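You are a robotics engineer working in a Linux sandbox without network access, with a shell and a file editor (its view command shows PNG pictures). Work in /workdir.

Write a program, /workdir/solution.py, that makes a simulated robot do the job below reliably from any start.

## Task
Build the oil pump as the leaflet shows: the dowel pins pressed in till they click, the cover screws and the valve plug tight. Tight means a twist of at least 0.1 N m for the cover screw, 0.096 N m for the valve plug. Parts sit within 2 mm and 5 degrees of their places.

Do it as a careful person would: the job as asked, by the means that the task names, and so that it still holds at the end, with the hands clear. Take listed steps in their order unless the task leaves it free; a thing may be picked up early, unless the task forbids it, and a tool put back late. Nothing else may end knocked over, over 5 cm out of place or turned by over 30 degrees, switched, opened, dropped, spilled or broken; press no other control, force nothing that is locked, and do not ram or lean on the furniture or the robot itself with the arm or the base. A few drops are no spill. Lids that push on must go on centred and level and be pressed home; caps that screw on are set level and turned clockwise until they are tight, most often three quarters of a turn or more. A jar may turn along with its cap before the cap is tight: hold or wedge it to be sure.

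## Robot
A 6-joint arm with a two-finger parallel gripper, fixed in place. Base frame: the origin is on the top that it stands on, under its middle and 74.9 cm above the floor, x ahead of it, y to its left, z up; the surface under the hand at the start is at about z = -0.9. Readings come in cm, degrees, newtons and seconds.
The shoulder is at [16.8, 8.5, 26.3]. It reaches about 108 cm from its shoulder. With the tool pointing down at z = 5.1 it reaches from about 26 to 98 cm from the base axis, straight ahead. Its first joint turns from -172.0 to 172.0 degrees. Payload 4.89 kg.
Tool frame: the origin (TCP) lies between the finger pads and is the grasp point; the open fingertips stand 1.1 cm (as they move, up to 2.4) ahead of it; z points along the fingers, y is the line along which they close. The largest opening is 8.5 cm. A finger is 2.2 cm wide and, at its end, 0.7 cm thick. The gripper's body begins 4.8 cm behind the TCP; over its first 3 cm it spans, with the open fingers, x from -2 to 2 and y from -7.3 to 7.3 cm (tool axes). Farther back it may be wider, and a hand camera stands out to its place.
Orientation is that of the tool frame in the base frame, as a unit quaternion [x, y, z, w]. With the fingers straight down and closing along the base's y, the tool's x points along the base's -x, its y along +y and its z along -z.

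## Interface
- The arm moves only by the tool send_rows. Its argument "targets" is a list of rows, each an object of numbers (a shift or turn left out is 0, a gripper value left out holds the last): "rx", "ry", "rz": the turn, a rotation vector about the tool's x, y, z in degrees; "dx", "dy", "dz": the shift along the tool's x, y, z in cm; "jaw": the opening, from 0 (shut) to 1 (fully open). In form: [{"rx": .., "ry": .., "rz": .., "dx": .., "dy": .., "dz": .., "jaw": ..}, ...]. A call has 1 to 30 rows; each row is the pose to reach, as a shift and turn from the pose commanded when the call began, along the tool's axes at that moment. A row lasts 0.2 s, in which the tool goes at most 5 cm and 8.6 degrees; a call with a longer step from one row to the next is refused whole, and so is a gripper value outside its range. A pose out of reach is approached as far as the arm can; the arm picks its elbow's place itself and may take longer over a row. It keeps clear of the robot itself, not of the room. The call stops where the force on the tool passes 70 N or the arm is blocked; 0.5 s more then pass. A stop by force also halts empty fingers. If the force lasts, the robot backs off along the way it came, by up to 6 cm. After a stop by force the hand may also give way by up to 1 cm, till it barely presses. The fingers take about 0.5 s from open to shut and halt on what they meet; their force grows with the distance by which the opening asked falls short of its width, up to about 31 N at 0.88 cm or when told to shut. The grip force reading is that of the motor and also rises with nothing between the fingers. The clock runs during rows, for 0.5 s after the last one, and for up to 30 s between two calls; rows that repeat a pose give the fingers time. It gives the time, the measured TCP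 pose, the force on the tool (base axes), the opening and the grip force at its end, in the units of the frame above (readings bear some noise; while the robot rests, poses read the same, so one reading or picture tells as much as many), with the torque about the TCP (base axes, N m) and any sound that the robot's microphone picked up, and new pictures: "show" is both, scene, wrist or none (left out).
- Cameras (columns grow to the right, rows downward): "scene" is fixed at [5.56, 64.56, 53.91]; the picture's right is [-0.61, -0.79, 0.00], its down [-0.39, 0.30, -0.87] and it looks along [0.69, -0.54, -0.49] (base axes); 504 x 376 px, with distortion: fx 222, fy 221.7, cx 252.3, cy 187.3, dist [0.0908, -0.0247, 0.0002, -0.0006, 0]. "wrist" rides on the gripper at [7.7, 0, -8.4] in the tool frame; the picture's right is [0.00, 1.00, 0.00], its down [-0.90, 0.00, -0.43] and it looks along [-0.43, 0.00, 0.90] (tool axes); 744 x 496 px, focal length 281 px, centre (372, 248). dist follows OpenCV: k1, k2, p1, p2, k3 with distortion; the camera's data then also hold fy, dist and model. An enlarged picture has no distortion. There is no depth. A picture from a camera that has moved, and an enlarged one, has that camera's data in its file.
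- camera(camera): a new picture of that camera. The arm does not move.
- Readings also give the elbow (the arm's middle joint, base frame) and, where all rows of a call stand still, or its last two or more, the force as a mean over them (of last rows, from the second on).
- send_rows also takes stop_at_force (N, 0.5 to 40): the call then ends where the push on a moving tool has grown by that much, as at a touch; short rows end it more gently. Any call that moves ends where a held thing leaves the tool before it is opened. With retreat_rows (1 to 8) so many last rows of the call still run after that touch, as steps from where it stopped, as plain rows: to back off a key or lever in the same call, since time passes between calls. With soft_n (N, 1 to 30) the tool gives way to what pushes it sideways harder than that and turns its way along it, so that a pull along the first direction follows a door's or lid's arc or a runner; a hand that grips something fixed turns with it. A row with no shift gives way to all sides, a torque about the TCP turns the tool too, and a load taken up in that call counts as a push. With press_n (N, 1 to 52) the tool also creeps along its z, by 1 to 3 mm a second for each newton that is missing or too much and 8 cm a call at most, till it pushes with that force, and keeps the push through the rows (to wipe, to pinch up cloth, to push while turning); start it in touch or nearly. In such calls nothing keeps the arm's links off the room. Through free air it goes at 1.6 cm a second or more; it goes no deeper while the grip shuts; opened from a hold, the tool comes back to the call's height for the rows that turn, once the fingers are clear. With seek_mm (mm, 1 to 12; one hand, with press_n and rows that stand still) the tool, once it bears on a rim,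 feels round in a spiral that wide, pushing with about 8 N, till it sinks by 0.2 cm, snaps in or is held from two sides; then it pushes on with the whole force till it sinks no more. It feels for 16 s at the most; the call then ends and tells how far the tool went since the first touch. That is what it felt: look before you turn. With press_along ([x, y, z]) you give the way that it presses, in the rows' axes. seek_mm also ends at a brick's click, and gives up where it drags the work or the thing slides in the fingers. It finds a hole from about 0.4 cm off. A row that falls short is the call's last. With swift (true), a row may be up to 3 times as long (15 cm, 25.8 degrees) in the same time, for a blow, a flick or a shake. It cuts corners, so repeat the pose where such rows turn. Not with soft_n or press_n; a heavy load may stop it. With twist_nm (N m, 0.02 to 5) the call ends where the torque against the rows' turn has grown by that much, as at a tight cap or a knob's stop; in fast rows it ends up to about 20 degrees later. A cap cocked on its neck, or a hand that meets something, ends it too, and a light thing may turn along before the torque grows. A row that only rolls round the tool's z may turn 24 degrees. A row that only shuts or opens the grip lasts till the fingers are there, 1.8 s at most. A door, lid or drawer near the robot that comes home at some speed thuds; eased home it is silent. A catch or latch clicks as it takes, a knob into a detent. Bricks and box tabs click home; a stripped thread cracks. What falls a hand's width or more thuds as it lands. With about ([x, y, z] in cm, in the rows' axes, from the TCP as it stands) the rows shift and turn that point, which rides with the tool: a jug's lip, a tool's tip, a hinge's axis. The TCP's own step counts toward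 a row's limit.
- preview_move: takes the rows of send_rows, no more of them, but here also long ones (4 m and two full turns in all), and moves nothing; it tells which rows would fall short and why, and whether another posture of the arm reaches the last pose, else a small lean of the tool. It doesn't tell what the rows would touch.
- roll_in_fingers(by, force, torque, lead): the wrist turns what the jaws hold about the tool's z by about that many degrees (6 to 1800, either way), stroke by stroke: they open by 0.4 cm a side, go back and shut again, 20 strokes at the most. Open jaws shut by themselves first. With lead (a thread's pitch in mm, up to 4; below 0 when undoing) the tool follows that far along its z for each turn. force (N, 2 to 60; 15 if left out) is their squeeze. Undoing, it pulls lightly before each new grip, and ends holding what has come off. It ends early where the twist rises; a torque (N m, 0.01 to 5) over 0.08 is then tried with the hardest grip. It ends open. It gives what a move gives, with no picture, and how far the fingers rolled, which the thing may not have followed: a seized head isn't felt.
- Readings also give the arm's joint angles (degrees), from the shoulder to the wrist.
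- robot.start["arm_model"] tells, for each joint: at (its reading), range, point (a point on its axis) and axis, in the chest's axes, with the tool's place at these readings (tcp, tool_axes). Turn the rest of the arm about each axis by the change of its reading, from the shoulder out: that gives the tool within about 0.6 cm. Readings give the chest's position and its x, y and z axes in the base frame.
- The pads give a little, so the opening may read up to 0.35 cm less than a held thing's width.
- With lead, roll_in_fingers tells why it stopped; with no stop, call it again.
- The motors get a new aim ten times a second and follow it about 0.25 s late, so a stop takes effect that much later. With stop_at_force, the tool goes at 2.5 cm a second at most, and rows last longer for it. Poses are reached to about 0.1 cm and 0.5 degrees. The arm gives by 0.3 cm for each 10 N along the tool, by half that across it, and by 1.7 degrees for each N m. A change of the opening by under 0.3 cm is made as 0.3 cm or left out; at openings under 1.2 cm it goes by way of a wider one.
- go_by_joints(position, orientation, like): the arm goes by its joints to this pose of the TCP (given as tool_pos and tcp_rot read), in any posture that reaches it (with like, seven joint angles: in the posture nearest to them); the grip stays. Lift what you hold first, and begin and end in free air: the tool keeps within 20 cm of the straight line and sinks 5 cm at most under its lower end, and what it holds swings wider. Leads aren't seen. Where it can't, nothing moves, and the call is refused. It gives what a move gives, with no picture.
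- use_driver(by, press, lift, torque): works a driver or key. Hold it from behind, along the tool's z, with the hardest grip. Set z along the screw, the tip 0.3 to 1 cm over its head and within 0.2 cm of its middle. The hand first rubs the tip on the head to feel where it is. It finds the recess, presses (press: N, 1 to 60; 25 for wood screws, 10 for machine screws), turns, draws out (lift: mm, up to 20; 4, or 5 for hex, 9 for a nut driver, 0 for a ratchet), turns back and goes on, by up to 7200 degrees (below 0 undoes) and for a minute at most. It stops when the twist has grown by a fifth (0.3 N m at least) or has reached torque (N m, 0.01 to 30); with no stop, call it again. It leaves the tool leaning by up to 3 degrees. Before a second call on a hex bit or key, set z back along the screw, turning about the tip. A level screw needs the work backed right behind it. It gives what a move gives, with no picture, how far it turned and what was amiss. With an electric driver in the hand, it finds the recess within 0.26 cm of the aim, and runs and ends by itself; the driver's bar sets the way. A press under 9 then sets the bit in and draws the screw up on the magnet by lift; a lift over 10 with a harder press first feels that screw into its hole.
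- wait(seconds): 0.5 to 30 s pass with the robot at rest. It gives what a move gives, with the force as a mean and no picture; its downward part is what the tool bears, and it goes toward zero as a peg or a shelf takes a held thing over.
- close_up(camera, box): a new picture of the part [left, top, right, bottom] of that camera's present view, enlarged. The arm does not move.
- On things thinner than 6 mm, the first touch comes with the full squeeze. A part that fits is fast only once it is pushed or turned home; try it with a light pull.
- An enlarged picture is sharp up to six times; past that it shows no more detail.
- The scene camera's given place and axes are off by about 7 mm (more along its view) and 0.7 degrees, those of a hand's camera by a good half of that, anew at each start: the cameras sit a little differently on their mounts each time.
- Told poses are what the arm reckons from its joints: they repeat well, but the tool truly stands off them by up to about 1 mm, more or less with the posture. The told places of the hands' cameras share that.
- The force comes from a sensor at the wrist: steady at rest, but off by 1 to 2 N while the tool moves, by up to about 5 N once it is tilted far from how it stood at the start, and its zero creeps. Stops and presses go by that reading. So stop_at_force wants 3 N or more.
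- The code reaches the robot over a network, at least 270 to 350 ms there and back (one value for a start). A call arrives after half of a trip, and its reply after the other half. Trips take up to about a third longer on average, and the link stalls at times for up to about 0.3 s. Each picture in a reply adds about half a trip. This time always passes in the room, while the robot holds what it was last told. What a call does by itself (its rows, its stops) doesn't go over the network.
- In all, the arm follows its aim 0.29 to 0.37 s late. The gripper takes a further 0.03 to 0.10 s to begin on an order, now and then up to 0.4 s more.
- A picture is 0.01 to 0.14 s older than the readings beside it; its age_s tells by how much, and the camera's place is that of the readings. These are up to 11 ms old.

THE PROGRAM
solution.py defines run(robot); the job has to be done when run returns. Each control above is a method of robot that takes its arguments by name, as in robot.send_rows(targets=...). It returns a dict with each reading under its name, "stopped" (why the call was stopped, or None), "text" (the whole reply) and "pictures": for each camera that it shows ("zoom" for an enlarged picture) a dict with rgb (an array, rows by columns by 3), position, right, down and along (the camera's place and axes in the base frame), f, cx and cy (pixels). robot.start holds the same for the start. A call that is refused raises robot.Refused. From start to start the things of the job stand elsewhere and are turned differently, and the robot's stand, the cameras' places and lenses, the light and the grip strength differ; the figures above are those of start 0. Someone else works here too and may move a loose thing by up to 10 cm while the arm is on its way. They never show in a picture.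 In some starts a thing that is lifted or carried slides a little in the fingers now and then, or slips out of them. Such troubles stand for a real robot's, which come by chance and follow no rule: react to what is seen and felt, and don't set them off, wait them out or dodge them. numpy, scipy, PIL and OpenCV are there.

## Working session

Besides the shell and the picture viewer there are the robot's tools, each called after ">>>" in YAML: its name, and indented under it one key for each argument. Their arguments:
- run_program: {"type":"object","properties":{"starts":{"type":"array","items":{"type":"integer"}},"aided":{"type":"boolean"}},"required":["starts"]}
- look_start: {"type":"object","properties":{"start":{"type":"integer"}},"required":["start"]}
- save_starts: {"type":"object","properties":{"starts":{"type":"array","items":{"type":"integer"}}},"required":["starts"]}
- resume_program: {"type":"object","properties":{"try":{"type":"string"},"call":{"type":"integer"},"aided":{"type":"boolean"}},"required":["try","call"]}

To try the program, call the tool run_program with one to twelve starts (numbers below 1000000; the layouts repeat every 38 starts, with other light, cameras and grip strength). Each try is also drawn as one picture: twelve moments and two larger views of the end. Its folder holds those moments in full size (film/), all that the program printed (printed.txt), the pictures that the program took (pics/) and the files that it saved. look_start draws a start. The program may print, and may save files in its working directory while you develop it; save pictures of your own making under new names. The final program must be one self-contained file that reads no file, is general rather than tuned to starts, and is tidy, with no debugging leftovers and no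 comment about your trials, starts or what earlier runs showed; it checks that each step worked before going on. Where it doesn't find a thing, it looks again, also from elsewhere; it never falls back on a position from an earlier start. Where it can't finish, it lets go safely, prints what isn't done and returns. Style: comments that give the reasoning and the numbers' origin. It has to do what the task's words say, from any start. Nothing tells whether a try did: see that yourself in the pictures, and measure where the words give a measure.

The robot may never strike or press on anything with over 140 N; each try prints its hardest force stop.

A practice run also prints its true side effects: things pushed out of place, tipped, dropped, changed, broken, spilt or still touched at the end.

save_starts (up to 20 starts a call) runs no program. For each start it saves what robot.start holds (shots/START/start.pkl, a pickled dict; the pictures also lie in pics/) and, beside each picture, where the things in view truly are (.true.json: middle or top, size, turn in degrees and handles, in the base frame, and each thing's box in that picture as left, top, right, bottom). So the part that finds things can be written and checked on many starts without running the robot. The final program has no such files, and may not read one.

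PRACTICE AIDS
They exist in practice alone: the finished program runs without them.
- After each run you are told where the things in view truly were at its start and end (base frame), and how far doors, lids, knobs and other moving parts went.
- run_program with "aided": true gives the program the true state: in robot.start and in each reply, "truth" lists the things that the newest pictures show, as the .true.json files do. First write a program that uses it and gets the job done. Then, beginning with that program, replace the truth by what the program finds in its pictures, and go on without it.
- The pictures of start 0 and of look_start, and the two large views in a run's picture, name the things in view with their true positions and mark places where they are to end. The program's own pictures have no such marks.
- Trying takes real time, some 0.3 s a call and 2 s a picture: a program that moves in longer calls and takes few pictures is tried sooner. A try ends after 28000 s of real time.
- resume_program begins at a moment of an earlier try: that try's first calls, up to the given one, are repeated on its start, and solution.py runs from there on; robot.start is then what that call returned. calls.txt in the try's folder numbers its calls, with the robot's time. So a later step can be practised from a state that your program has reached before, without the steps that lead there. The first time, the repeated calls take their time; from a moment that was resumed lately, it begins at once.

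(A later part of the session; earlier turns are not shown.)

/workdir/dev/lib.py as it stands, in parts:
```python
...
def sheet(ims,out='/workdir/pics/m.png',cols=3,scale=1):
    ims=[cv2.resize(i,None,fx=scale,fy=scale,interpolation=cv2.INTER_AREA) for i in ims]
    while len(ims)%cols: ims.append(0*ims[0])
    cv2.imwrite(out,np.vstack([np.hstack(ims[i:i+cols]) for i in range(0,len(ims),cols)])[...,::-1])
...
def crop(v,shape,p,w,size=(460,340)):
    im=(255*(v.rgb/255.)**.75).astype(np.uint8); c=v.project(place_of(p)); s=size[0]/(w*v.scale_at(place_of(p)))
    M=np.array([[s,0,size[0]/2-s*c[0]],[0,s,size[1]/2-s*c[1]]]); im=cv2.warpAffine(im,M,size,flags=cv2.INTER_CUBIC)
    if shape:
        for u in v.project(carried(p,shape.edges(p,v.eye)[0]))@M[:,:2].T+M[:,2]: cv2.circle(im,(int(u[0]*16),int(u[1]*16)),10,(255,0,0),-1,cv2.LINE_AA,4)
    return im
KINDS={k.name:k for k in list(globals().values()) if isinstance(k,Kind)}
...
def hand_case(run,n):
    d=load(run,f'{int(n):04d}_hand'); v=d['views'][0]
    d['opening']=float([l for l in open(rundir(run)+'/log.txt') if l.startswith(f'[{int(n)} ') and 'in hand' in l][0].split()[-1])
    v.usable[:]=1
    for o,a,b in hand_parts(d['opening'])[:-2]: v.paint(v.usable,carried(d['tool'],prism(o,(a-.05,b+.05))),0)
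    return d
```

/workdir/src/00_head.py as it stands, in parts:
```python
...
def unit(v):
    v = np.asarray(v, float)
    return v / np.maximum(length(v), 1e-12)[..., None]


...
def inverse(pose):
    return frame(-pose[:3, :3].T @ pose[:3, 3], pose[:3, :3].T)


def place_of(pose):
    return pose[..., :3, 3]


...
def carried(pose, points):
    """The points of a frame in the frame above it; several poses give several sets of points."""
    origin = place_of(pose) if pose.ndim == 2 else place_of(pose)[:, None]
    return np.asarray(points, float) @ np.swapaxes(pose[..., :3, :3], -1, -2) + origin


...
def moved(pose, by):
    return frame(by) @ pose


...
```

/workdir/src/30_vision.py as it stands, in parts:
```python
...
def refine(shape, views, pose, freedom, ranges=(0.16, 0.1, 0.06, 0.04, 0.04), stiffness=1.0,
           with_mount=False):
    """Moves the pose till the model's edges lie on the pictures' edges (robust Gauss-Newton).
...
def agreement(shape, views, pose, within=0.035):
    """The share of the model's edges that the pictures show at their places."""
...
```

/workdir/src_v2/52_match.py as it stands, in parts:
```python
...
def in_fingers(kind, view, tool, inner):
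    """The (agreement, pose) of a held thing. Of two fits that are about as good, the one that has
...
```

View /workdir/pics/m.png

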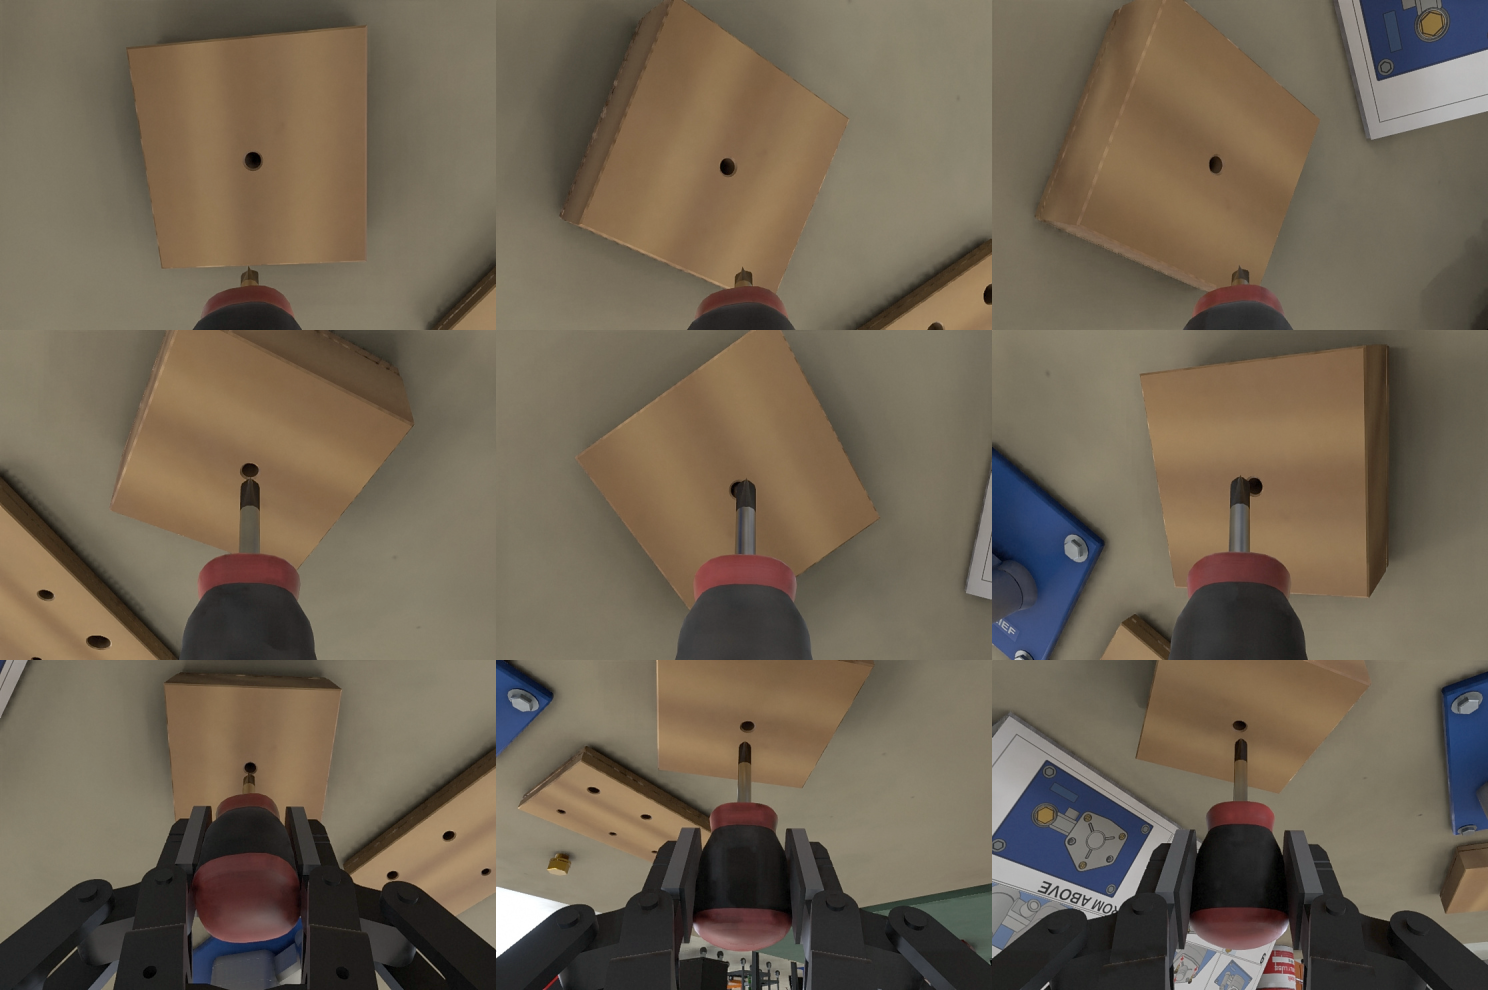

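```bash
cd /workdir; cat exp/x2.py; cat runs/040_start394/log.txt | cut -c1-260; cat runs/040_start394/printed.txt | cut -c1-300; grep -n -A40 "STEP the relief plunger" runs/039_start384/log.txt | head -90 | cut -c1-150
```

```text
def run(robot):
    B=Builder(robot); arm=B.arm
    arm.glide(sweep(arm.aim,pose_for((-30,10,95,105,90,130))))
    for r in -40,-60,-100:
        way=sweep(arm.aim,pose_for((-25,10,95,105,90,r))); log(r,arm.would_reach(way))
    try: arm.glide(way); log(joints_for(arm.pose),arm.reply['text'][:200])
    except Exception as e: log(repr(e))
[2 8] -40 True
[3 8]    preview 26 [-30.  10.  95. 105.  90. 130.] [-25.  10.  95. 105.  90. -60.] would fall short: row 24, 25, 26 (row 24: joint 6 at its end (1 is at the shoulder); short by 0.3 cm and 139.0 degrees; another posture of the arm reaches the last pose)
[3 8] -60 False
[4 8]    preview 30 [-30.  10.  95. 105.  90. 130.] [ -25.   10.   95.  105.   90. -100.] would fall short: row 24, 25, 26, 27, 28, 29, 30 (row 24: joint 6 at its end (1 is at the shoulder); short by 0.2 cm and 136.0 degrees; another posture of the arm reaches
[4 8] -100 False
[6 18] [ -24.98    9.83   95.16  105.14   89.95 -100.03] time: 17.6
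tool_pos: [61.71, -11.15, 33.85]
tcp_rot: [-0.609, 0.793, -0.001, 0.001]
ft_force: [0.4, 0.0, -0.2]
wrist_torque: [0.0, 0.04, 0.0]
opening: 0.0
finger_force: 17.1
joint angles: [-25.0, 9.9,
187:[996 2002] STEP the relief plunger
188-[1005 2014]  locate relief plunger True 0.82 [ 7.6  -2.25 -4.22] t0.3 h-156 y-131.3 moved 0.05
189-[1007 2014]  stroke [ 7.71 -3.87 -0.9 ] t173.0 h94 y93.7 [ 0.16 -2.49  0.  ]
190-[1011 2023]    hover [0. 0. 0.] 0.23
191-[1024 2041]  locate relief plunger True 0.74 [ 7.53 -2.21 -4.22] t0.6 h49 y-131.3 moved 0.88
192-[1026 2041]  stroke [ 7.63 -3.83 -0.9 ] t173.0 h94 y93.7 [ 0.16 -2.49  0.  ]
193-[1030 2051]    hover [0. 0. 0.] 0.23
194-[1043 2069]  locate relief plunger True 0.86 [ 7.53 -2.23 -4.24] t1.1 h29 y-131.3 moved 0.82
195-[1045 2069]  stroke [ 7.64 -3.84 -0.91] t173.0 h94 y93.7 [ 0.16 -2.49  0.  ]
196-[1049 2079]    hover [0. 0. 0.] 0.23
197-[1062 2097]  locate relief plunger True 0.80 [ 7.5  -2.2  -4.25] t0.9 h1 y-131.3 moved 0.87
198-[1064 2097]  stroke [ 7.6  -3.81 -0.93] t173.0 h94 y93.7 [ 0.16 -2.49  0.  ]
199-[1068 2106]    hover [0. 0. 0.] 0.24
200-[1081 2125]  locate relief plunger True 0.87 [ 7.48 -2.24 -4.26] t0.3 h121 y-131.3 moved 0.79
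201-[1083 2125]  stroke [ 7.58 -3.86 -0.94] t173.0 h94 y93.7 [ 0.16 -2.49  0.  ]
202-[1087 2134]    hover [0. 0. 0.] 0.26
203-[1100 2153]  locate relief plunger True 0.78 [ 7.31 -3.93 -4.55] t90.4 h-93 y86.5 moved 0.93
204-[1102 2153]  grasp w1.4 open2.9 lean30 tilt60 cam0.9 tipmid [-0.51  0.    0.07]
205-[1106 2163]    hover [0.03 0.08 0.12] 0.89
206-[1115 2178]    in hand [-0.33  0.08  0.41] [-0. -1.  0.] 0.75 1.36
207-[1115 2178]    mark [ 0.08 -0.   -0.02] 0.84
208-[1119 2183]    in hand [ 0.02 -0.   -0.04] [-0. -0.  0.] 0.77 1.36
209-[1119 2183]    mark [ 0.1  -0.01 -0.01] 0.87
210-[1121 2188]    feel True [0.03 0.01 1.08] F[1.4, 0.0, 1.2] Tz-0.15 o1.36 
211-[1124 2191]    in hand [ 0.03 -0.    0.01] [ 0.  0. -0.] 0.77 1.36
212-[1124 2191]    mark [ 0.1  -0.01 -0.01] 0.86
213-[1126 2196]    feel True [-0.13 -0.15  0.9 ] F[1.7, -2.1, 1.2] Tz-0.19 o1.36 
214-[1131 2202]    in hand [-0.01 -0.   -0.01] [ 0. -0. -0.] 0.77 1.36
215-[1131 2202]    mark [ 0.08 -0.02 -0.02] 0.89
216-[1133 2206]    feel True [0.14 0.1  1.08] F[1.3, -0.6, 1.6] Tz-0.13 o1.36 
217-[1138 2212]    in hand [0.02 0.01 0.01] [-0.  0.  0.] 0.77 1.36
218-[1138 2212]    mark [ 0.09 -0.01 -0.04] 0.86
219-[1140 2217]    feel True [ 0.23 -0.07  1.08] F[1.6, -0.5, 1.6] Tz-0.14 o1.36 
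220-[1143 2220]    in hand [-0.02 -0.03 -0.01] [ 0.  0. -0.] 0.77 1.36
221-[1143 2220]    mark [ 0.08 -0.01 -0.01] 0.88
222-[1145 2225]    feel True [-0.26  0.06  1.07] F[1.2, -0.1, 1.3] Tz-0.13 o1.36 
223-[1148 2228]    in hand [-0.    0.05 -0.02] [ 0. -0. -0.] 0.77 1.36
224-[1148 2228]    mark [ 0.09 -0.02 -0.01] 0.87
225-[1150 2233]    feel True [-0.1  -0.25  0.8 ] F[1.9, 0.1, 0.7] Tz-0.19 o1.36 
226-[1155 2239]    in hand [ 0.   -0.    0.01] [-0.  0.  0.] 0.76 1.36
227-[1155 2239]    mark [ 0.08 -0.02 -0.02] 0.90
--
233:[1167 2265] STEP the relief plunger
234-[1176 2274]  locate relief plunger True 0.85 [ 31.3  -16.34  -5.04] t0.5 h22 y-131.3 moved 0.33
235-[1178 2274]  grasp w1.4 open2.9 lean0 tilt1 cam-0.0 tipmid [ 0.    0.   -0.05]
236-[1182 2285]    hover [-0.01  0.05 -0.01] 0.88
237-[1189 2297]    in hand [ 0.06  0.06 -0.04] [-0.  1.  0.] 0.84 1.36
238-[1189 2297]    mark [ 0.01  0.05 -0.01] 0.80
239-[1191 2302]    feel False [0.   0.01 0.31] F[1.3, -0.1, 1.2] Tz-0.05 o1.36 
240-[1202 2313]  seated relief plunger 0.90 [ 8.14 -0.04 -3.25] t4.3 h-163 y-0.0
241-[1202 2313] STEP the relief spring
242-[1211 2324]  locate relief spring True 0.79 [27.11 11.1  -5.01] t0.4 h125 y-131.3 moved 0.07
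243-[1213 2324]  grasp w1.18 open2.7 lean0 tilt0 cam-0.0 tipmid [0.   0.   0.16]
244-[1217 2332]    hover [-0.05 -0.    0.04] 0.85
245-[1224 2343]    in hand [ 0.01  0.05 -0.  ] [ 1.  2. -0.] 0.85 1.2
246-[1224 2343]    mark [-0.02 -0.   -0.01] 0.89
247-[1226 2349]    feel False [-0.03 -0.01  0.09] F[0.4, -0.4, 1.9] Tz-0.02 o1.2 
248-[1237 2360]  seated relief spring 0.82 [ 8.09  0.03 -1.16] t3.4 h111 y0.0
249-[1237 2360] STEP the valve plug
250-[1246 2372]  locate valve plug True 0.68 [45.76  5.49 -4.99] t2.8 h-123 y-101.8 moved 0.05
251-[1248 2372]  grasp w1.9 open3.4 lean0 tilt3 cam-0.0 tipmid [ 0.   -0.    0.25]
252-[1252 2384]    hover [-0.04 -0.08  0.03] 0.76
253-[1259 2396]    in hand [ 0.01  0.03 -0.01] [ 2.  2. -0.] 0.80 1.92
254-[1259 2396]    mark [-0.01 -0.04 -0.01] 0.80
255-[1261 2401]    feel True [-0.01 -0.01  0.03] F[1.0, -0.7, 1.5] Tz-0.04 o1.92 
256-[1272 2413]  seated valve plug 0.82 [8.01 0.01 1.5 ] t0.7 h-1 y0.1
257-[1276 2419]    hover [-0.07  0.05  0.02] 0.89
258-[1279 2430]    roll 120  [8.16 0.   4.08] t17 F[2.8, 2.4, 1.4] Tz-0.01 o1.88 
259-[1283 2443]    roll 120  [ 8.14 -0.01  4.02]  F[3.1, 2.3, 1.8] Tz-0.03 o1.88 
260-[1287 2455]    roll 120  [ 8.15 -0.02  3.94]  F[3.2, 1.7, 1.6] Tz-0.01 o1.88 
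261-[1291 2468]    roll 120  [ 8.11 -0.03  3.91]  F[4.0, 2.6, 1.1] Tz-0.02 o1.88 
262-[1295 2480]    roll 120  [ 8.14 -0.01  3.86]  F[3.8, 2.2, 1.4] Tz-0.02 o1.88 
263-[1299 2493]    roll 120  [8.14 0.   3.83] t17 F[4.3, 2.3, 1.6] Tz-0.02 o1.88 
264-[1303 2504]    roll 120  [ 8.14 -0.03  3.76]  F[0.6, 4.5, 1.5] Tz-0.02 o1.88 
265-[1307 2516]    roll 120  [8.13 0.   3.71] t17 F[1.2, 4.5, 1.6] Tz-0.01 o1.88 
266-[1311 2527]    roll 120 stopped in row 22: the torque grew by th [8.15 0.01 3.65] t17 F[1.0, 0.6, 1.3] Tz-0.14 o1.88 
267-[1312 2529]    roll 2.5  [8.14 0.   3.65] t17 F[0.5, 0.3, 1.7] Tz0.07 o1.88 
268-[1313 2530]    roll 2.5  [8.14 0.   3.65] t17 F[1.7, 0.2, 1.8] Tz0.1 o1.88 
269-[1314 2532]    roll 2.5  [ 8.15 -0.    3.65]  F[1.9, 0.5, 1.2] Tz0.1 o1.88 
270-[1315 2534]    roll 2.5  [ 8.15 -0.    3.65]  F[1.5, -0.5, 1.6] Tz0.13 o1.88 
271-[1316 2535]    roll 2.5  [ 8.14 -0.01  3.65]  F[1.3, 0.1, 1.0] Tz0.14 o1.88 
272-[1317 2537]    roll 2.5  [ 8.15 -0.02  3.65]  F[1.2, -0.6, 1.4] Tz0.16 o1.88 
273-[1318 2538]    roll 2.5  [ 8.15 -0.02  3.65]  F[1.3, 0.0, 1.6] Tz0.14 o1.88 
```

```bash
cd /workdir; cat > dev/h5.py <<'E'
exec(open('/workdir/dev/lib.py').read())
ims=[]
for a in sys.argv[1:]:
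    run,n=a.split(':')
    d=hand_case(run,n); k=KINDS[d['kind']]; v=d['views'][0]; T=d['tool']; p0=T@d['inner']
    m,p=in_fingers(k,v,T,d['inner']); print(n,round(m,2),place_of(inverse(T)@p-d['inner']))
    for s in np.arange(-.8,.81,.2):
        q=moved(p0,s*unit(place_of(p0)-v.eye)); x,y,z=(inverse(T)@q)[:3,:3]; ac=np.cross(y,unit(carried(inverse(q),v.eye)))
        play=np.array([np.r_[y,0*y],np.r_[0*x,ac],np.r_[0*y,y],np.r_[x,0*x]])
        q=refine(k.shape,[v],q,play,np.geomspace(.25,.04,8)); a=agreement(k.shape,[v],q)
        print(f'   {s:.1f} {a:.2f} {agreement(k.shape,[v],q,.02):.2f}',place_of(inverse(T)@q-d['inner']))
    ims+=[crop(v,None,p0,4.5),crop(v,k.shape,p0,4.5),crop(v,k.shape,p,4.5)]
sheet(ims)
E
python dev/h5.py 039_start384:1115 039_start384:1189; sed -n 1,260p src/30_vision.py
```

```text
1115 0.75 [-0.33  0.08  0.41]
   -0.8 0.65 0.53 [ 0.45  0.13 -0.66]
   -0.6 0.57 0.42 [ 0.34  0.04 -0.5 ]
   -0.4 0.66 0.54 [ 0.24  0.14 -0.32]
   -0.2 0.76 0.53 [ 0.14  0.13 -0.14]
   -0.0 0.82 0.72 [0.02 0.11 0.02]
   0.2 0.76 0.57 [-0.09  0.1   0.18]
   0.4 0.76 0.67 [-0.25  0.09  0.31]
   0.6 0.74 0.64 [-0.37  0.07  0.47]
   0.8 0.66 0.58 [-0.47  0.07  0.65]
1189 0.83 [ 0.06  0.06 -0.04]
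   -0.8 0.72 0.59 [ 0.47  0.07 -0.65]
   -0.6 0.66 0.56 [ 0.36  0.07 -0.48]
   -0.4 0.75 0.63 [ 0.24  0.07 -0.32]
   -0.2 0.83 0.76 [ 0.13  0.06 -0.15]
   -0.0 0.84 0.76 [0.02 0.06 0.01]
   0.2 0.75 0.61 [-0.09  0.06  0.18]
   0.4 0.71 0.63 [-0.2   0.06  0.35]
   0.6 0.70 0.64 [-0.31  0.05  0.52]
   0.8 0.70 0.64 [-0.42  0.04  0.68]
# ------------------------------------------------------------------------------------------------
# Pictures, and fitting edge models to them
# ------------------------------------------------------------------------------------------------

DIRECTIONS = 12  # edge directions that a template tells apart, 15 degrees each


def nudged(pose, change):
    """The pose turned (change[:3]) and shifted (change[3:]) along its own axes."""
    return pose @ frame(change[3:6], turn(change[:3])[:3, :3])


def values_at(image, pixels):
    return np.float32(cv2.remap(image, np.float32(pixels), None, cv2.INTER_LINEAR,
                                borderMode=cv2.BORDER_REPLICATE))


class View:
    """One picture of the hand camera, with the camera's pose corrected by the mount's error."""

    def __init__(self, picture, mount, hand=None):
        self.rgb = np.ascontiguousarray(picture["rgb"], np.uint8)
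        self._pyramid = [self.rgb]
        self.told = frame(picture["position"],
                          np.c_[picture["right"], picture["down"], picture["along"]])
        self.focal = picture["f"]
        self.centre = np.array([picture["cx"], picture["cy"]]) - 0.5  # as array indices
        self.remount(mount)
        self.usable = np.ones(self.rgb.shape[:2], np.uint8)
        for corners in hand or []:  # the links of the hand, which hide what lies behind them
            self.paint(self.usable, corners, 0)

    def paint(self, mask, solid, value):
        pixels = np.clip(self.project(solid), -2e4, 2e4)
        cv2.fillConvexPoly(mask, cv2.convexHull(np.int32(pixels)), value)

    def remount(self, mount):
        self.pose = self.told @ mount
        self.eye = place_of(self.pose)

    def project(self, points, pose=None):
        pose = self.pose if pose is None else pose
        local = (np.asarray(points, float) - pose[:3, 3]) @ pose[:3, :3]
        return self.centre + self.focal * local[..., :2] / np.maximum(local[..., 2:], 0.1)

    def ray(self, pixel):
        return unit(self.pose[:3, :3] @ np.r_[(np.asarray(pixel) - self.centre) / self.focal, 1])

    def on_level(self, pixel, z):
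        ray = self.ray(pixel)
        return self.eye + ray * (z - self.eye[2]) / ray[2]

    def scale_at(self, point):
        """Pixels per cm."""
        return self.focal / ((point - self.eye) @ axis_of(self.pose))

    def shows(self, points):
        pixels = np.rint(self.project(points)).astype(int)
        inside = np.clip(pixels, 3, np.array(self.usable.shape[::-1]) - 4)
        return (inside == pixels).all(-1) & (self.usable[inside[..., 1], inside[..., 0]] > 0)

    def sample(self, image, points, shrunk=1):
        """The values of the picture, or of an image made from it, at a 2-D array of points."""
        return values_at(image, self.project(points) / shrunk)

    def colours(self, points, spacing):
        """The colours at points that lie so many pixels apart, each a mean over about as many."""
        halvings = max(0, round(np.log2(spacing)))
        while len(self._pyramid) <= halvings:
            self._pyramid.append(cv2.pyrDown(self._pyramid[-1]))
        return self.sample(self._pyramid[halvings], points, 2 ** halvings)


def edge_field(rgb, usable, blur=0.9):
    """Twice the direction of the colour gradient, as a complex number whose size goes from 0 in
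    plain grain to 1 on any clear edge, so that light and contrast do not matter."""
    energy = field = brightness = 0
    for channel in cv2.split(rgb):
        channel = cv2.GaussianBlur(np.float32(channel), (0, 0), blur)
        slope = (cv2.Scharr(channel, -1, 1, 0) + 1j * cv2.Scharr(channel, -1, 0, 1)) / 32
        energy += np.abs(slope) ** 2
        field += slope ** 2
        brightness += channel / 3
    grain = float(np.percentile(energy[usable], 30)) if usable.any() else 1.0
    return field / (energy + 10 * grain + (0.035 * (brightness + 25)) ** 2) * usable


class TopView:
    """A view redrawn on a level plane, in which a level shift of a thing is a plain shift."""

    def __init__(self, view, origin, reach, scale):
        self.view, self.origin, self.scale = view, origin, scale
        self.from_base = inverse(origin)
        self.eye = carried(self.from_base, view.eye)
        self.half = np.ceil(np.broadcast_to(reach, 2) * scale).astype(int)
        xs, ys = np.meshgrid(*(np.arange(-h, h + 1) / scale for h in self.half))
        self.points = carried(origin, np.dstack([xs, ys, 0 * xs]))
        self.rgb = view.colours(self.points, view.focal / length(self.eye) / scale)
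        self.usable = ndimage.binary_erosion(view.shows(self.points), iterations=2)

    def pixel(self, points):
        points = carried(self.from_base, points)
        flat = self.eye + (points - self.eye) * self.eye[2] / (self.eye[2] - points[..., 2:])
        return flat[..., :2] * self.scale + self.half

    def strokes(self, pose, points, ways):
        """The pixels of a shape's edge points, and the index of the direction at each."""
        pixels = self.pixel(carried(pose, points))
        tangent = self.pixel(carried(pose, points + 0.01 * ways)) - pixels
        normal = np.arctan2(tangent[..., 0], -tangent[..., 1])
        return pixels, np.rint(normal / np.pi * DIRECTIONS).astype(int) % DIRECTIONS

    def responses(self):
        """For each direction, how well each pixel agrees with an edge of that direction."""
        field = edge_field(self.rgb, self.usable)
        size = np.abs(field)
        maps = []
        for k in range(DIRECTIONS):
            agree = (field * np.exp(-2j * np.pi * k / DIRECTIONS)).real / (size + 1e-6)
            exact = np.float32(size * np.maximum(agree, 0) ** 2)
            maps.append(0.6 * cv2.dilate(exact, np.ones((3, 3))) + 0.4 * exact)
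        maps = np.array(maps)
        return maps - 0.5 * maps.mean(0)  # clutter, which agrees with any direction, counts less


def search(shape, views, origin, reach, scale, attitudes, keep=6):
    """The best poses of a shape within reach (x, y) of the level frame origin, as (score, pose).

    attitudes lists (rotation, heights): each rotation is tried at its heights above origin."""
    reach = np.broadcast_to(reach, 2)
    tallest = max(max(np.abs(heights)) for _, heights in attitudes)
    tops = [TopView(view, origin, 1.1 * reach + 1.6 * shape.size + tallest + 0.5, scale)
            for view in views]
    responses = [top.responses() for top in tops]
    xs, ys = (np.arange(-int(r * scale), int(r * scale) + 1) / scale for r in reach)
    found = []
    for rotation, heights in attitudes:
        pose = origin @ shift(z=np.mean(heights)) @ rotation
        total = np.zeros((len(heights), len(ys), len(xs)), np.float32)
        for top, response in zip(tops, responses):
            points, ways, weights = shape.template(pose, top.view.eye)
            pixels, direction = top.strokes(pose, points, ways)
            ends = top.pixel(carried(origin, [[[xs[i], ys[i], z] for i in (0, -1)] for z in heights]))
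            ends = np.clip(ends, 0, 2 * top.half)
            low = np.floor(ends.min((0, 1))).astype(int)
            window = np.ceil(ends.max((0, 1))).astype(int) - low + 1
            windows = sliding_window_view(response, window[::-1], (1, 2))
            at = np.rint(pixels - top.pixel(place_of(pose))).astype(int) + low
            at = np.clip(at, 0, np.array(windows.shape[2:0:-1]) - 1)
            scores = np.tensordot(np.float32(weights / weights.sum()),
                                  windows[direction, at[:, 1], at[:, 0]], 1)
            for k, (first, last) in enumerate(ends - low + 0.5):
                rows = np.linspace(first[1], last[1], len(ys)).astype(int)
                total[k] += scores[rows][:, np.linspace(first[0], last[0], len(xs)).astype(int)]
        k, row, column = np.unravel_index(total.argmax(), total.shape)
        found.append((total.max() / len(views), origin @ shift(xs[column], ys[row], heights[k]) @ rotation))
    return distinct(found, keep, 6 / scale, 17)


def distinct(found, keep, distance, angle):
    """The best of some (score, pose), without those that are much the same as a better one."""
    best = []
    for score, pose in sorted(found, key=lambda item: -item[0]):
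        if all(apart(pose, other) > distance or turned_by(pose, other) > angle for _, other in best):
            best.append((score, pose))
        if len(best) == keep:
            break
    return best


def find_edges(view, shape, pose, within):
    """Looks across each model edge, within so many cm, for the nearest clear edge in the picture.

    Gives the model points, the pixels found, the edges' normals in the picture, the model's
    weights and how clear each find is (0 to 1)."""
    points, ways, weights = shape.edges(pose, view.eye)
    shown = view.shows(carried(pose, points))
    points, ways, weights = points[shown], ways[shown], weights[shown]
    pixels = view.project(carried(pose, points))
    if not len(points):
        return points, pixels, pixels, weights, weights
    tangent = unit(view.project(carried(pose, points + 0.01 * ways)) - pixels)
    normal = np.c_[-tangent[:, 1], tangent[:, 0]]
    span = max(2.0, within * view.scale_at(place_of(pose)))
    offsets = np.arange(-np.ceil(span) - 4, np.ceil(span) + 5)
    line = pixels[:, None] + offsets[:, None] * normal[:, None]
    strips = [values_at(view.rgb, line + aside * tangent[:, None]) for aside in (-3, -1.5, 0, 1.5, 3)]
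    strip = np.mean(strips, 0)
    slope = length(ndimage.gaussian_filter1d(strip, 1.1, axis=1, order=1))
    askew = length(ndimage.gaussian_filter1d(strips[4] + strips[3] - strips[1] - strips[0], 1.1, axis=1)) / 9
    floor = 2.5 * np.percentile(slope, 15).clip(0, 0.6) + 0.012 * (strip.mean(2) + 25)
    clear = slope ** 2 / (slope ** 2 + floor ** 2 + 4 * askew ** 2)
    peak = (slope >= np.roll(slope, 1, 1)) & (slope > np.roll(slope, -1, 1)) & (np.abs(offsets) <= span + 0.5)
    merit = peak * clear * slope ** 0.25 * np.exp(-(offsets / span) ** 2)
    row, k = np.arange(len(points)), merit.argmax(1).clip(1, len(offsets) - 2)
    before, at, after = slope[row, k - 1], slope[row, k], slope[row, k + 1]
    offset = offsets[k] + (0.5 * (before - after) / np.minimum(before - 2 * at + after, -1e-6)).clip(-1, 1)
    return points, pixels + offset[:, None] * normal, normal, weights, clear[row, k] * peak[row, k]


# The ways in which a fit may move a thing, as rows of (turn about its x, y, z, shift along them).
FULL_FREEDOM = np.eye(6)
LEVEL_FREEDOM, SHIFT_FREEDOM, ROUND_FREEDOM = FULL_FREEDOM[2:], FULL_FREEDOM[3:], FULL_FREEDOM[[0, 1, 3, 4, 5]]
ONE_VIEW = 40.0  # the stiffness of fits to a single picture, which keeps the depth as it was known


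def refine(shape, views, pose, freedom, ranges=(0.16, 0.1, 0.06, 0.04, 0.04), stiffness=1.0,
           with_mount=False):
    """Moves the pose till the model's edges lie on the pictures' edges (robust Gauss-Newton).

    A high stiffness leaves as it is what the pictures hardly tell, like the depth in a single one.
    With with_mount, the camera's mount is fitted too and the views are corrected for it."""
    free = np.vstack([np.c_[freedom, 0 * freedom], np.eye(12)[6 if with_mount else 12:]])
    damping = np.diag(free ** 2 @ np.tile(np.repeat([2e-5, 2e-2], 3), 2)) * stiffness
    for within in ranges:
        finds = [find_edges(view, shape, pose, within) for view in views]
        trust = np.concatenate([weights * clear for *_, weights, clear in finds])
        if trust.sum() < 8:
            break

        def misses(change):
            trial = nudged(pose, change)
            return np.concatenate([
                ((view.project(carried(trial, points), nudged(view.pose, change[6:])) - pixels)
                 * normal).sum(1) / view.scale_at(place_of(pose))
                for view, (points, pixels, normal, _, _) in zip(views, finds)])

        miss = misses(np.zeros(12))
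        slopes = np.array([(misses(way * 1e-3) - miss) / 1e-3 for way in free]).T
        step = np.zeros(len(free))
        for tolerance in (1.0, 0.5, 0.35, 0.35):
            weight = trust / (1 + ((miss + slopes @ step) / (tolerance * within)) ** 2) ** 2
            step = -np.linalg.solve(slopes.T @ (slopes * weight[:, None]) + damping,
                                    slopes.T @ (weight * miss))
        change = step @ free
        pose = nudged(pose, change)
        if with_mount:
            mount = nudged(np.linalg.inv(views[0].told) @ views[0].pose, change[6:])
            for view in views:
                view.remount(mount)
    return pose


def agreement(shape, views, pose, within=0.035):
    """The share of the model's edges that the pictures show at their places."""
    got = wanted = 0.0
    for view in views:
        points, pixels, _, weights, clear = find_edges(view, shape, pose, within)
        span = max(1.5, within * view.scale_at(place_of(pose)))
        miss = length(pixels - view.project(carried(pose, points))) / span
        got += (weights * clear * np.exp(-miss ** 4)).sum()
        wanted += max(weights.sum(), 0.6 * shape.edges(pose, view.eye)[2].sum())
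    return got / max(wanted, 1e-6)
```

View /workdir/pics/m.png

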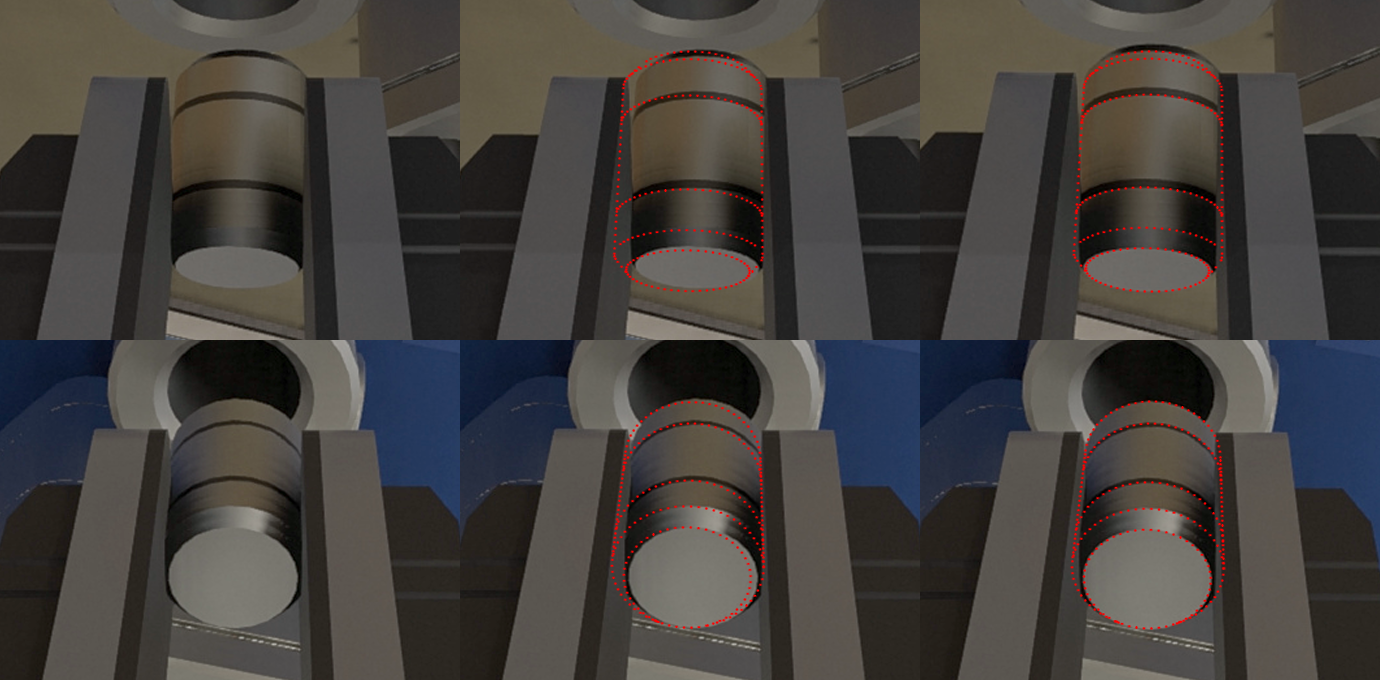

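```bash
cd /workdir; ls -t exp | head; cat exp/x1.py | head -60; grep -E "stroke|locate relief pl" runs/039_start393/log.txt | head -8 | cut -c1-140; grep -n -B12 -A3 "SETBACK" runs/039_start393/log.txt | head -60 | cut -c1-170;  grep -E "stroke|locate dowel|SETB|STEP" runs/039_start417/log.txt | head -20 | cut -c1-140
```

```text
x2.py
dbg.py
x1.py
dbg2.py
c2.py
c1.py
e21.py
e20.py
e19.py
e18.py
exec(open("/workdir/dev/hand2.py").read(),Terrain.clearance.__globals__)
def drag(s,th,hd,step,lean,over,lean_hd=None,dist=2.5,depth=.2):
    arm=s.arm; H=s.handler
    way=polar(1,hd); lw=polar(1,hd if lean_hd is None else lean_hd)
    c=th.corners(); mid=c.mean(0); T=[]
    for side in (1,-1):
        tool=hand_down(mid,heading(side*lw),-side*lean)@shift(side*(1.1-over))
        q=carried(inverse(tool),np.vstack([a+(b-a)*np.linspace(0,1,12)[:,None,None] for so in th.solids() for a,b in [(so[:len(so)//2],so[len(so)//2:])]]).reshape(-1,3))
        q=q[(abs(q[:,0])<1.1)&(abs(q[:,1])<.7)]
        T.append(tool@shift(z=q[:,2].min()-fingertip(0)))
    T=np.array(T); cl=s.bench.terrain(0.1,[th]).clearance(T,0)
    if cl.max()<0.1: log('no room',cl); return
    tool=H.by_ease(T[cl>.1])[0]
    s.rover.approach(moved(tool,1*UP)); bias=arm.reply['ft_force'][2]
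    arm.follow(straight(arm.aim,moved(tool,-depth*UP),.15)+[moved(tool,-depth*UP)]); z0=place_of(arm.pose-tool)[2]; F=np.array(arm.reply['ft_force'])
    arm.follow(straight(arm.aim,moved(arm.aim,dist*way),step))
    arm.lift(3); p=th.pose; th.pose=moved(p,way*1.5); ok=s.scout.locate(th)
    if not ok:
        s.bench.forget(th); s.scout.sort_out(s.rover.views_of(place_of(p),11,3,30.),frame(place_of(p)),(16,16)); n=s.bench.things[-1]
        if n.kind is th.kind: th.pose=n.pose; s.bench.things[-1]=th
    m=place_of(th.pose-p)
    log(f'DRAG {th.kind.name} step{step} lean{lean} over{over} skew{wrap(hd-heading(axis_of(p)),180):.0f} z{z0:.2f} F{F[2]-bias:.1f} ->',ok,f'along {m@way:.2f} aside {m@np.cross(UP,way):.2f} tilt {angle_between(axis_of(th.pose),UP):.0f} turn {wrap(heading(axis_of(th.pose))-heading(axis_of(p)),180):.0f}')
def trial(s):
    ax=lambda t:heading(axis_of(t.pose))%180
    d=min(s.bench.loose(DOWEL),key=lambda t:apart(t.pose,s.bench.pump)); x=heading(s.bench.pump[:3,0]); s.scout.locate(d)
    for lean,over,lh,step in (14,.4,79,1),(14,.4,79,2):
        with suppress(Setback): drag(s,d,x+100,step,lean,over,x+lh,2)
    d=max(s.bench.loose(DOWEL),key=lambda t:apart(t.pose,s.bench.pump)); s.scout.locate(d)
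    for a,step,lean,over in (90,.5,0,.7),(-90,.5,8,.7),(90,.5,16,.7),(-90,2.5,8,.7),(90,2.5,16,.7),(-90,1,24,.7):
        with suppress(Setback): drag(s,d,ax(d)+a,step,lean,over)
    p=s.bench.loose(PLUNGER)[0]; out=heading(-s.bench.pump[:3,1])
    for step,lean,over in (.3,8,-.1),(.3,14,-.1):
        with suppress(Setback): drag(s,p,out,step,lean,over)
[746 1730]  locate relief plunger True 0.89 [ 4.87  2.26 -4.22] t0.2 h-170 y-176.4 moved 0.01
[747 1730]  stroke [ 5.94  3.47 -0.89] t173.0 h-131 y48.6 [1.65 1.87 0.  ]
[764 1757]  locate relief plunger True 0.77 [ 4.8   2.27 -4.25] t0.4 h-160 y-176.4 moved 0.87
[765 1757]  stroke [ 5.87  3.48 -0.89] t173.0 h-131 y48.6 [1.65 1.87 0.  ]
[782 1783]  locate relief plunger True 0.83 [ 4.78  2.41 -4.22] t0.4 h-25 y-176.4 moved 0.75
[783 1783]  stroke [ 5.85  3.62 -0.89] t173.0 h-131 y48.6 [1.65 1.87 0.  ]
[800 1809]  locate relief plunger True 0.84 [ 4.7   2.37 -4.22] t0.2 h-154 y-176.4 moved 0.91
[801 1809]  stroke [ 5.77  3.58 -0.89] t173.0 h-131 y48.6 [1.65 1.87 0.  ]
79-[498 724]  grasp w1.06 open2.6 lean75 tilt5 cam-0.1 tipmid [ 0.42 -0.    1.25]
80-[502 733]    hover [-0.01  0.04  0.02] 0.84
81-[509 746]    in hand [-0.03 -0.02  0.  ] [0. 0. 0.] 0.82 1.03
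82-[509 746]    mark [0. 0. 0.] 0.30
83-[511 752]    feel True [ 0.03  0.03 -0.01] F[2.3, 0.2, 1.1] Tz0.19 o1.03 
84-[522 764]  seated cover screw 0.84 [-3.1  -2.16  0.57] t0.4 h-100 y-176.4
85-[522 764] STEP setting cover screw 3
86-[531 775]  locate cover screw True 0.63 [ 1.76 11.67 -5.65] t79.7 h27 y23.7 moved 0.02
87-[533 775]  grasp w1.06 open2.6 lean75 tilt5 cam0.1 tipmid [ 0.42 -0.    1.25]
88-[537 784]    hover [ 0.01 -0.    0.04] 0.63
89-[544 800]    in hand [ 0.01  0.01 -0.04] [ 0.  0. -1.] 0.68 1.03
90-[544 800]    mark [ 0.03 -0.05  0.04] 0.65
91:[545 802] SETBACK a move ended early: out of reach
92-[547 804]    in hand [ 0.04 -0.01  0.  ] [ 0.  0. -0.] 0.68 1.03
93-[551 819]    feel True [ 0.05 -0.01  0.47] F[0.2, -1.0, 0.7] Tz-0.03 o1.03 
94-[553 822]  laid [-13.09 -22.16  -5.59] t80.2 h50 y49.4
[0 0] STEP finding the things
[235 290] STEP the outer rotor
[285 360] STEP the inner rotor
[321 418] STEP dowel pin 1
[330 428]  locate dowel pin True 0.75 [ 6.92  1.88 -4.84] t87.2 h25 y24.7 moved 0.05
[331 428]  stroke [ 7.28  2.99 -1.93] t180.0 h25 y115.4 [-1.07  2.26  0.  ]
[348 454]  locate dowel pin True 0.83 [ 6.18  3.51 -4.83] t90.2 h25 y-138.4 moved 0.96
[348 454] SETBACK the fingers find no room at the dowel pin
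[349 457] STEP dowel pin 1
[358 465]  locate dowel pin True 0.81 [ 6.18  3.51 -4.8 ] t90.1 h25 y134.3 moved 0.03
[358 465] SETBACK the fingers find no room at the dowel pin
[359 469] STEP dowel pin 1
[368 478]  locate dowel pin True 0.80 [ 6.18  3.5  -4.81] t90.7 h25 y-150.0 moved 0.01
[368 478] SETBACK the fingers find no room at the dowel pin
[369 481] STEP dowel pin 1
[378 490]  locate dowel pin True 0.84 [ 6.17  3.49 -4.83] t90.5 h25 y-148.2 moved 0.02
[378 490] SETBACK the fingers find no room at the dowel pin
[379 493] STEP dowel pin 1
[388 502]  locate dowel pin True 0.76 [ 6.17  3.5  -4.81] t90.7 h25 y-149.8 moved 0.02
[388 502] SETBACK the fingers find no room at the dowel pin
```

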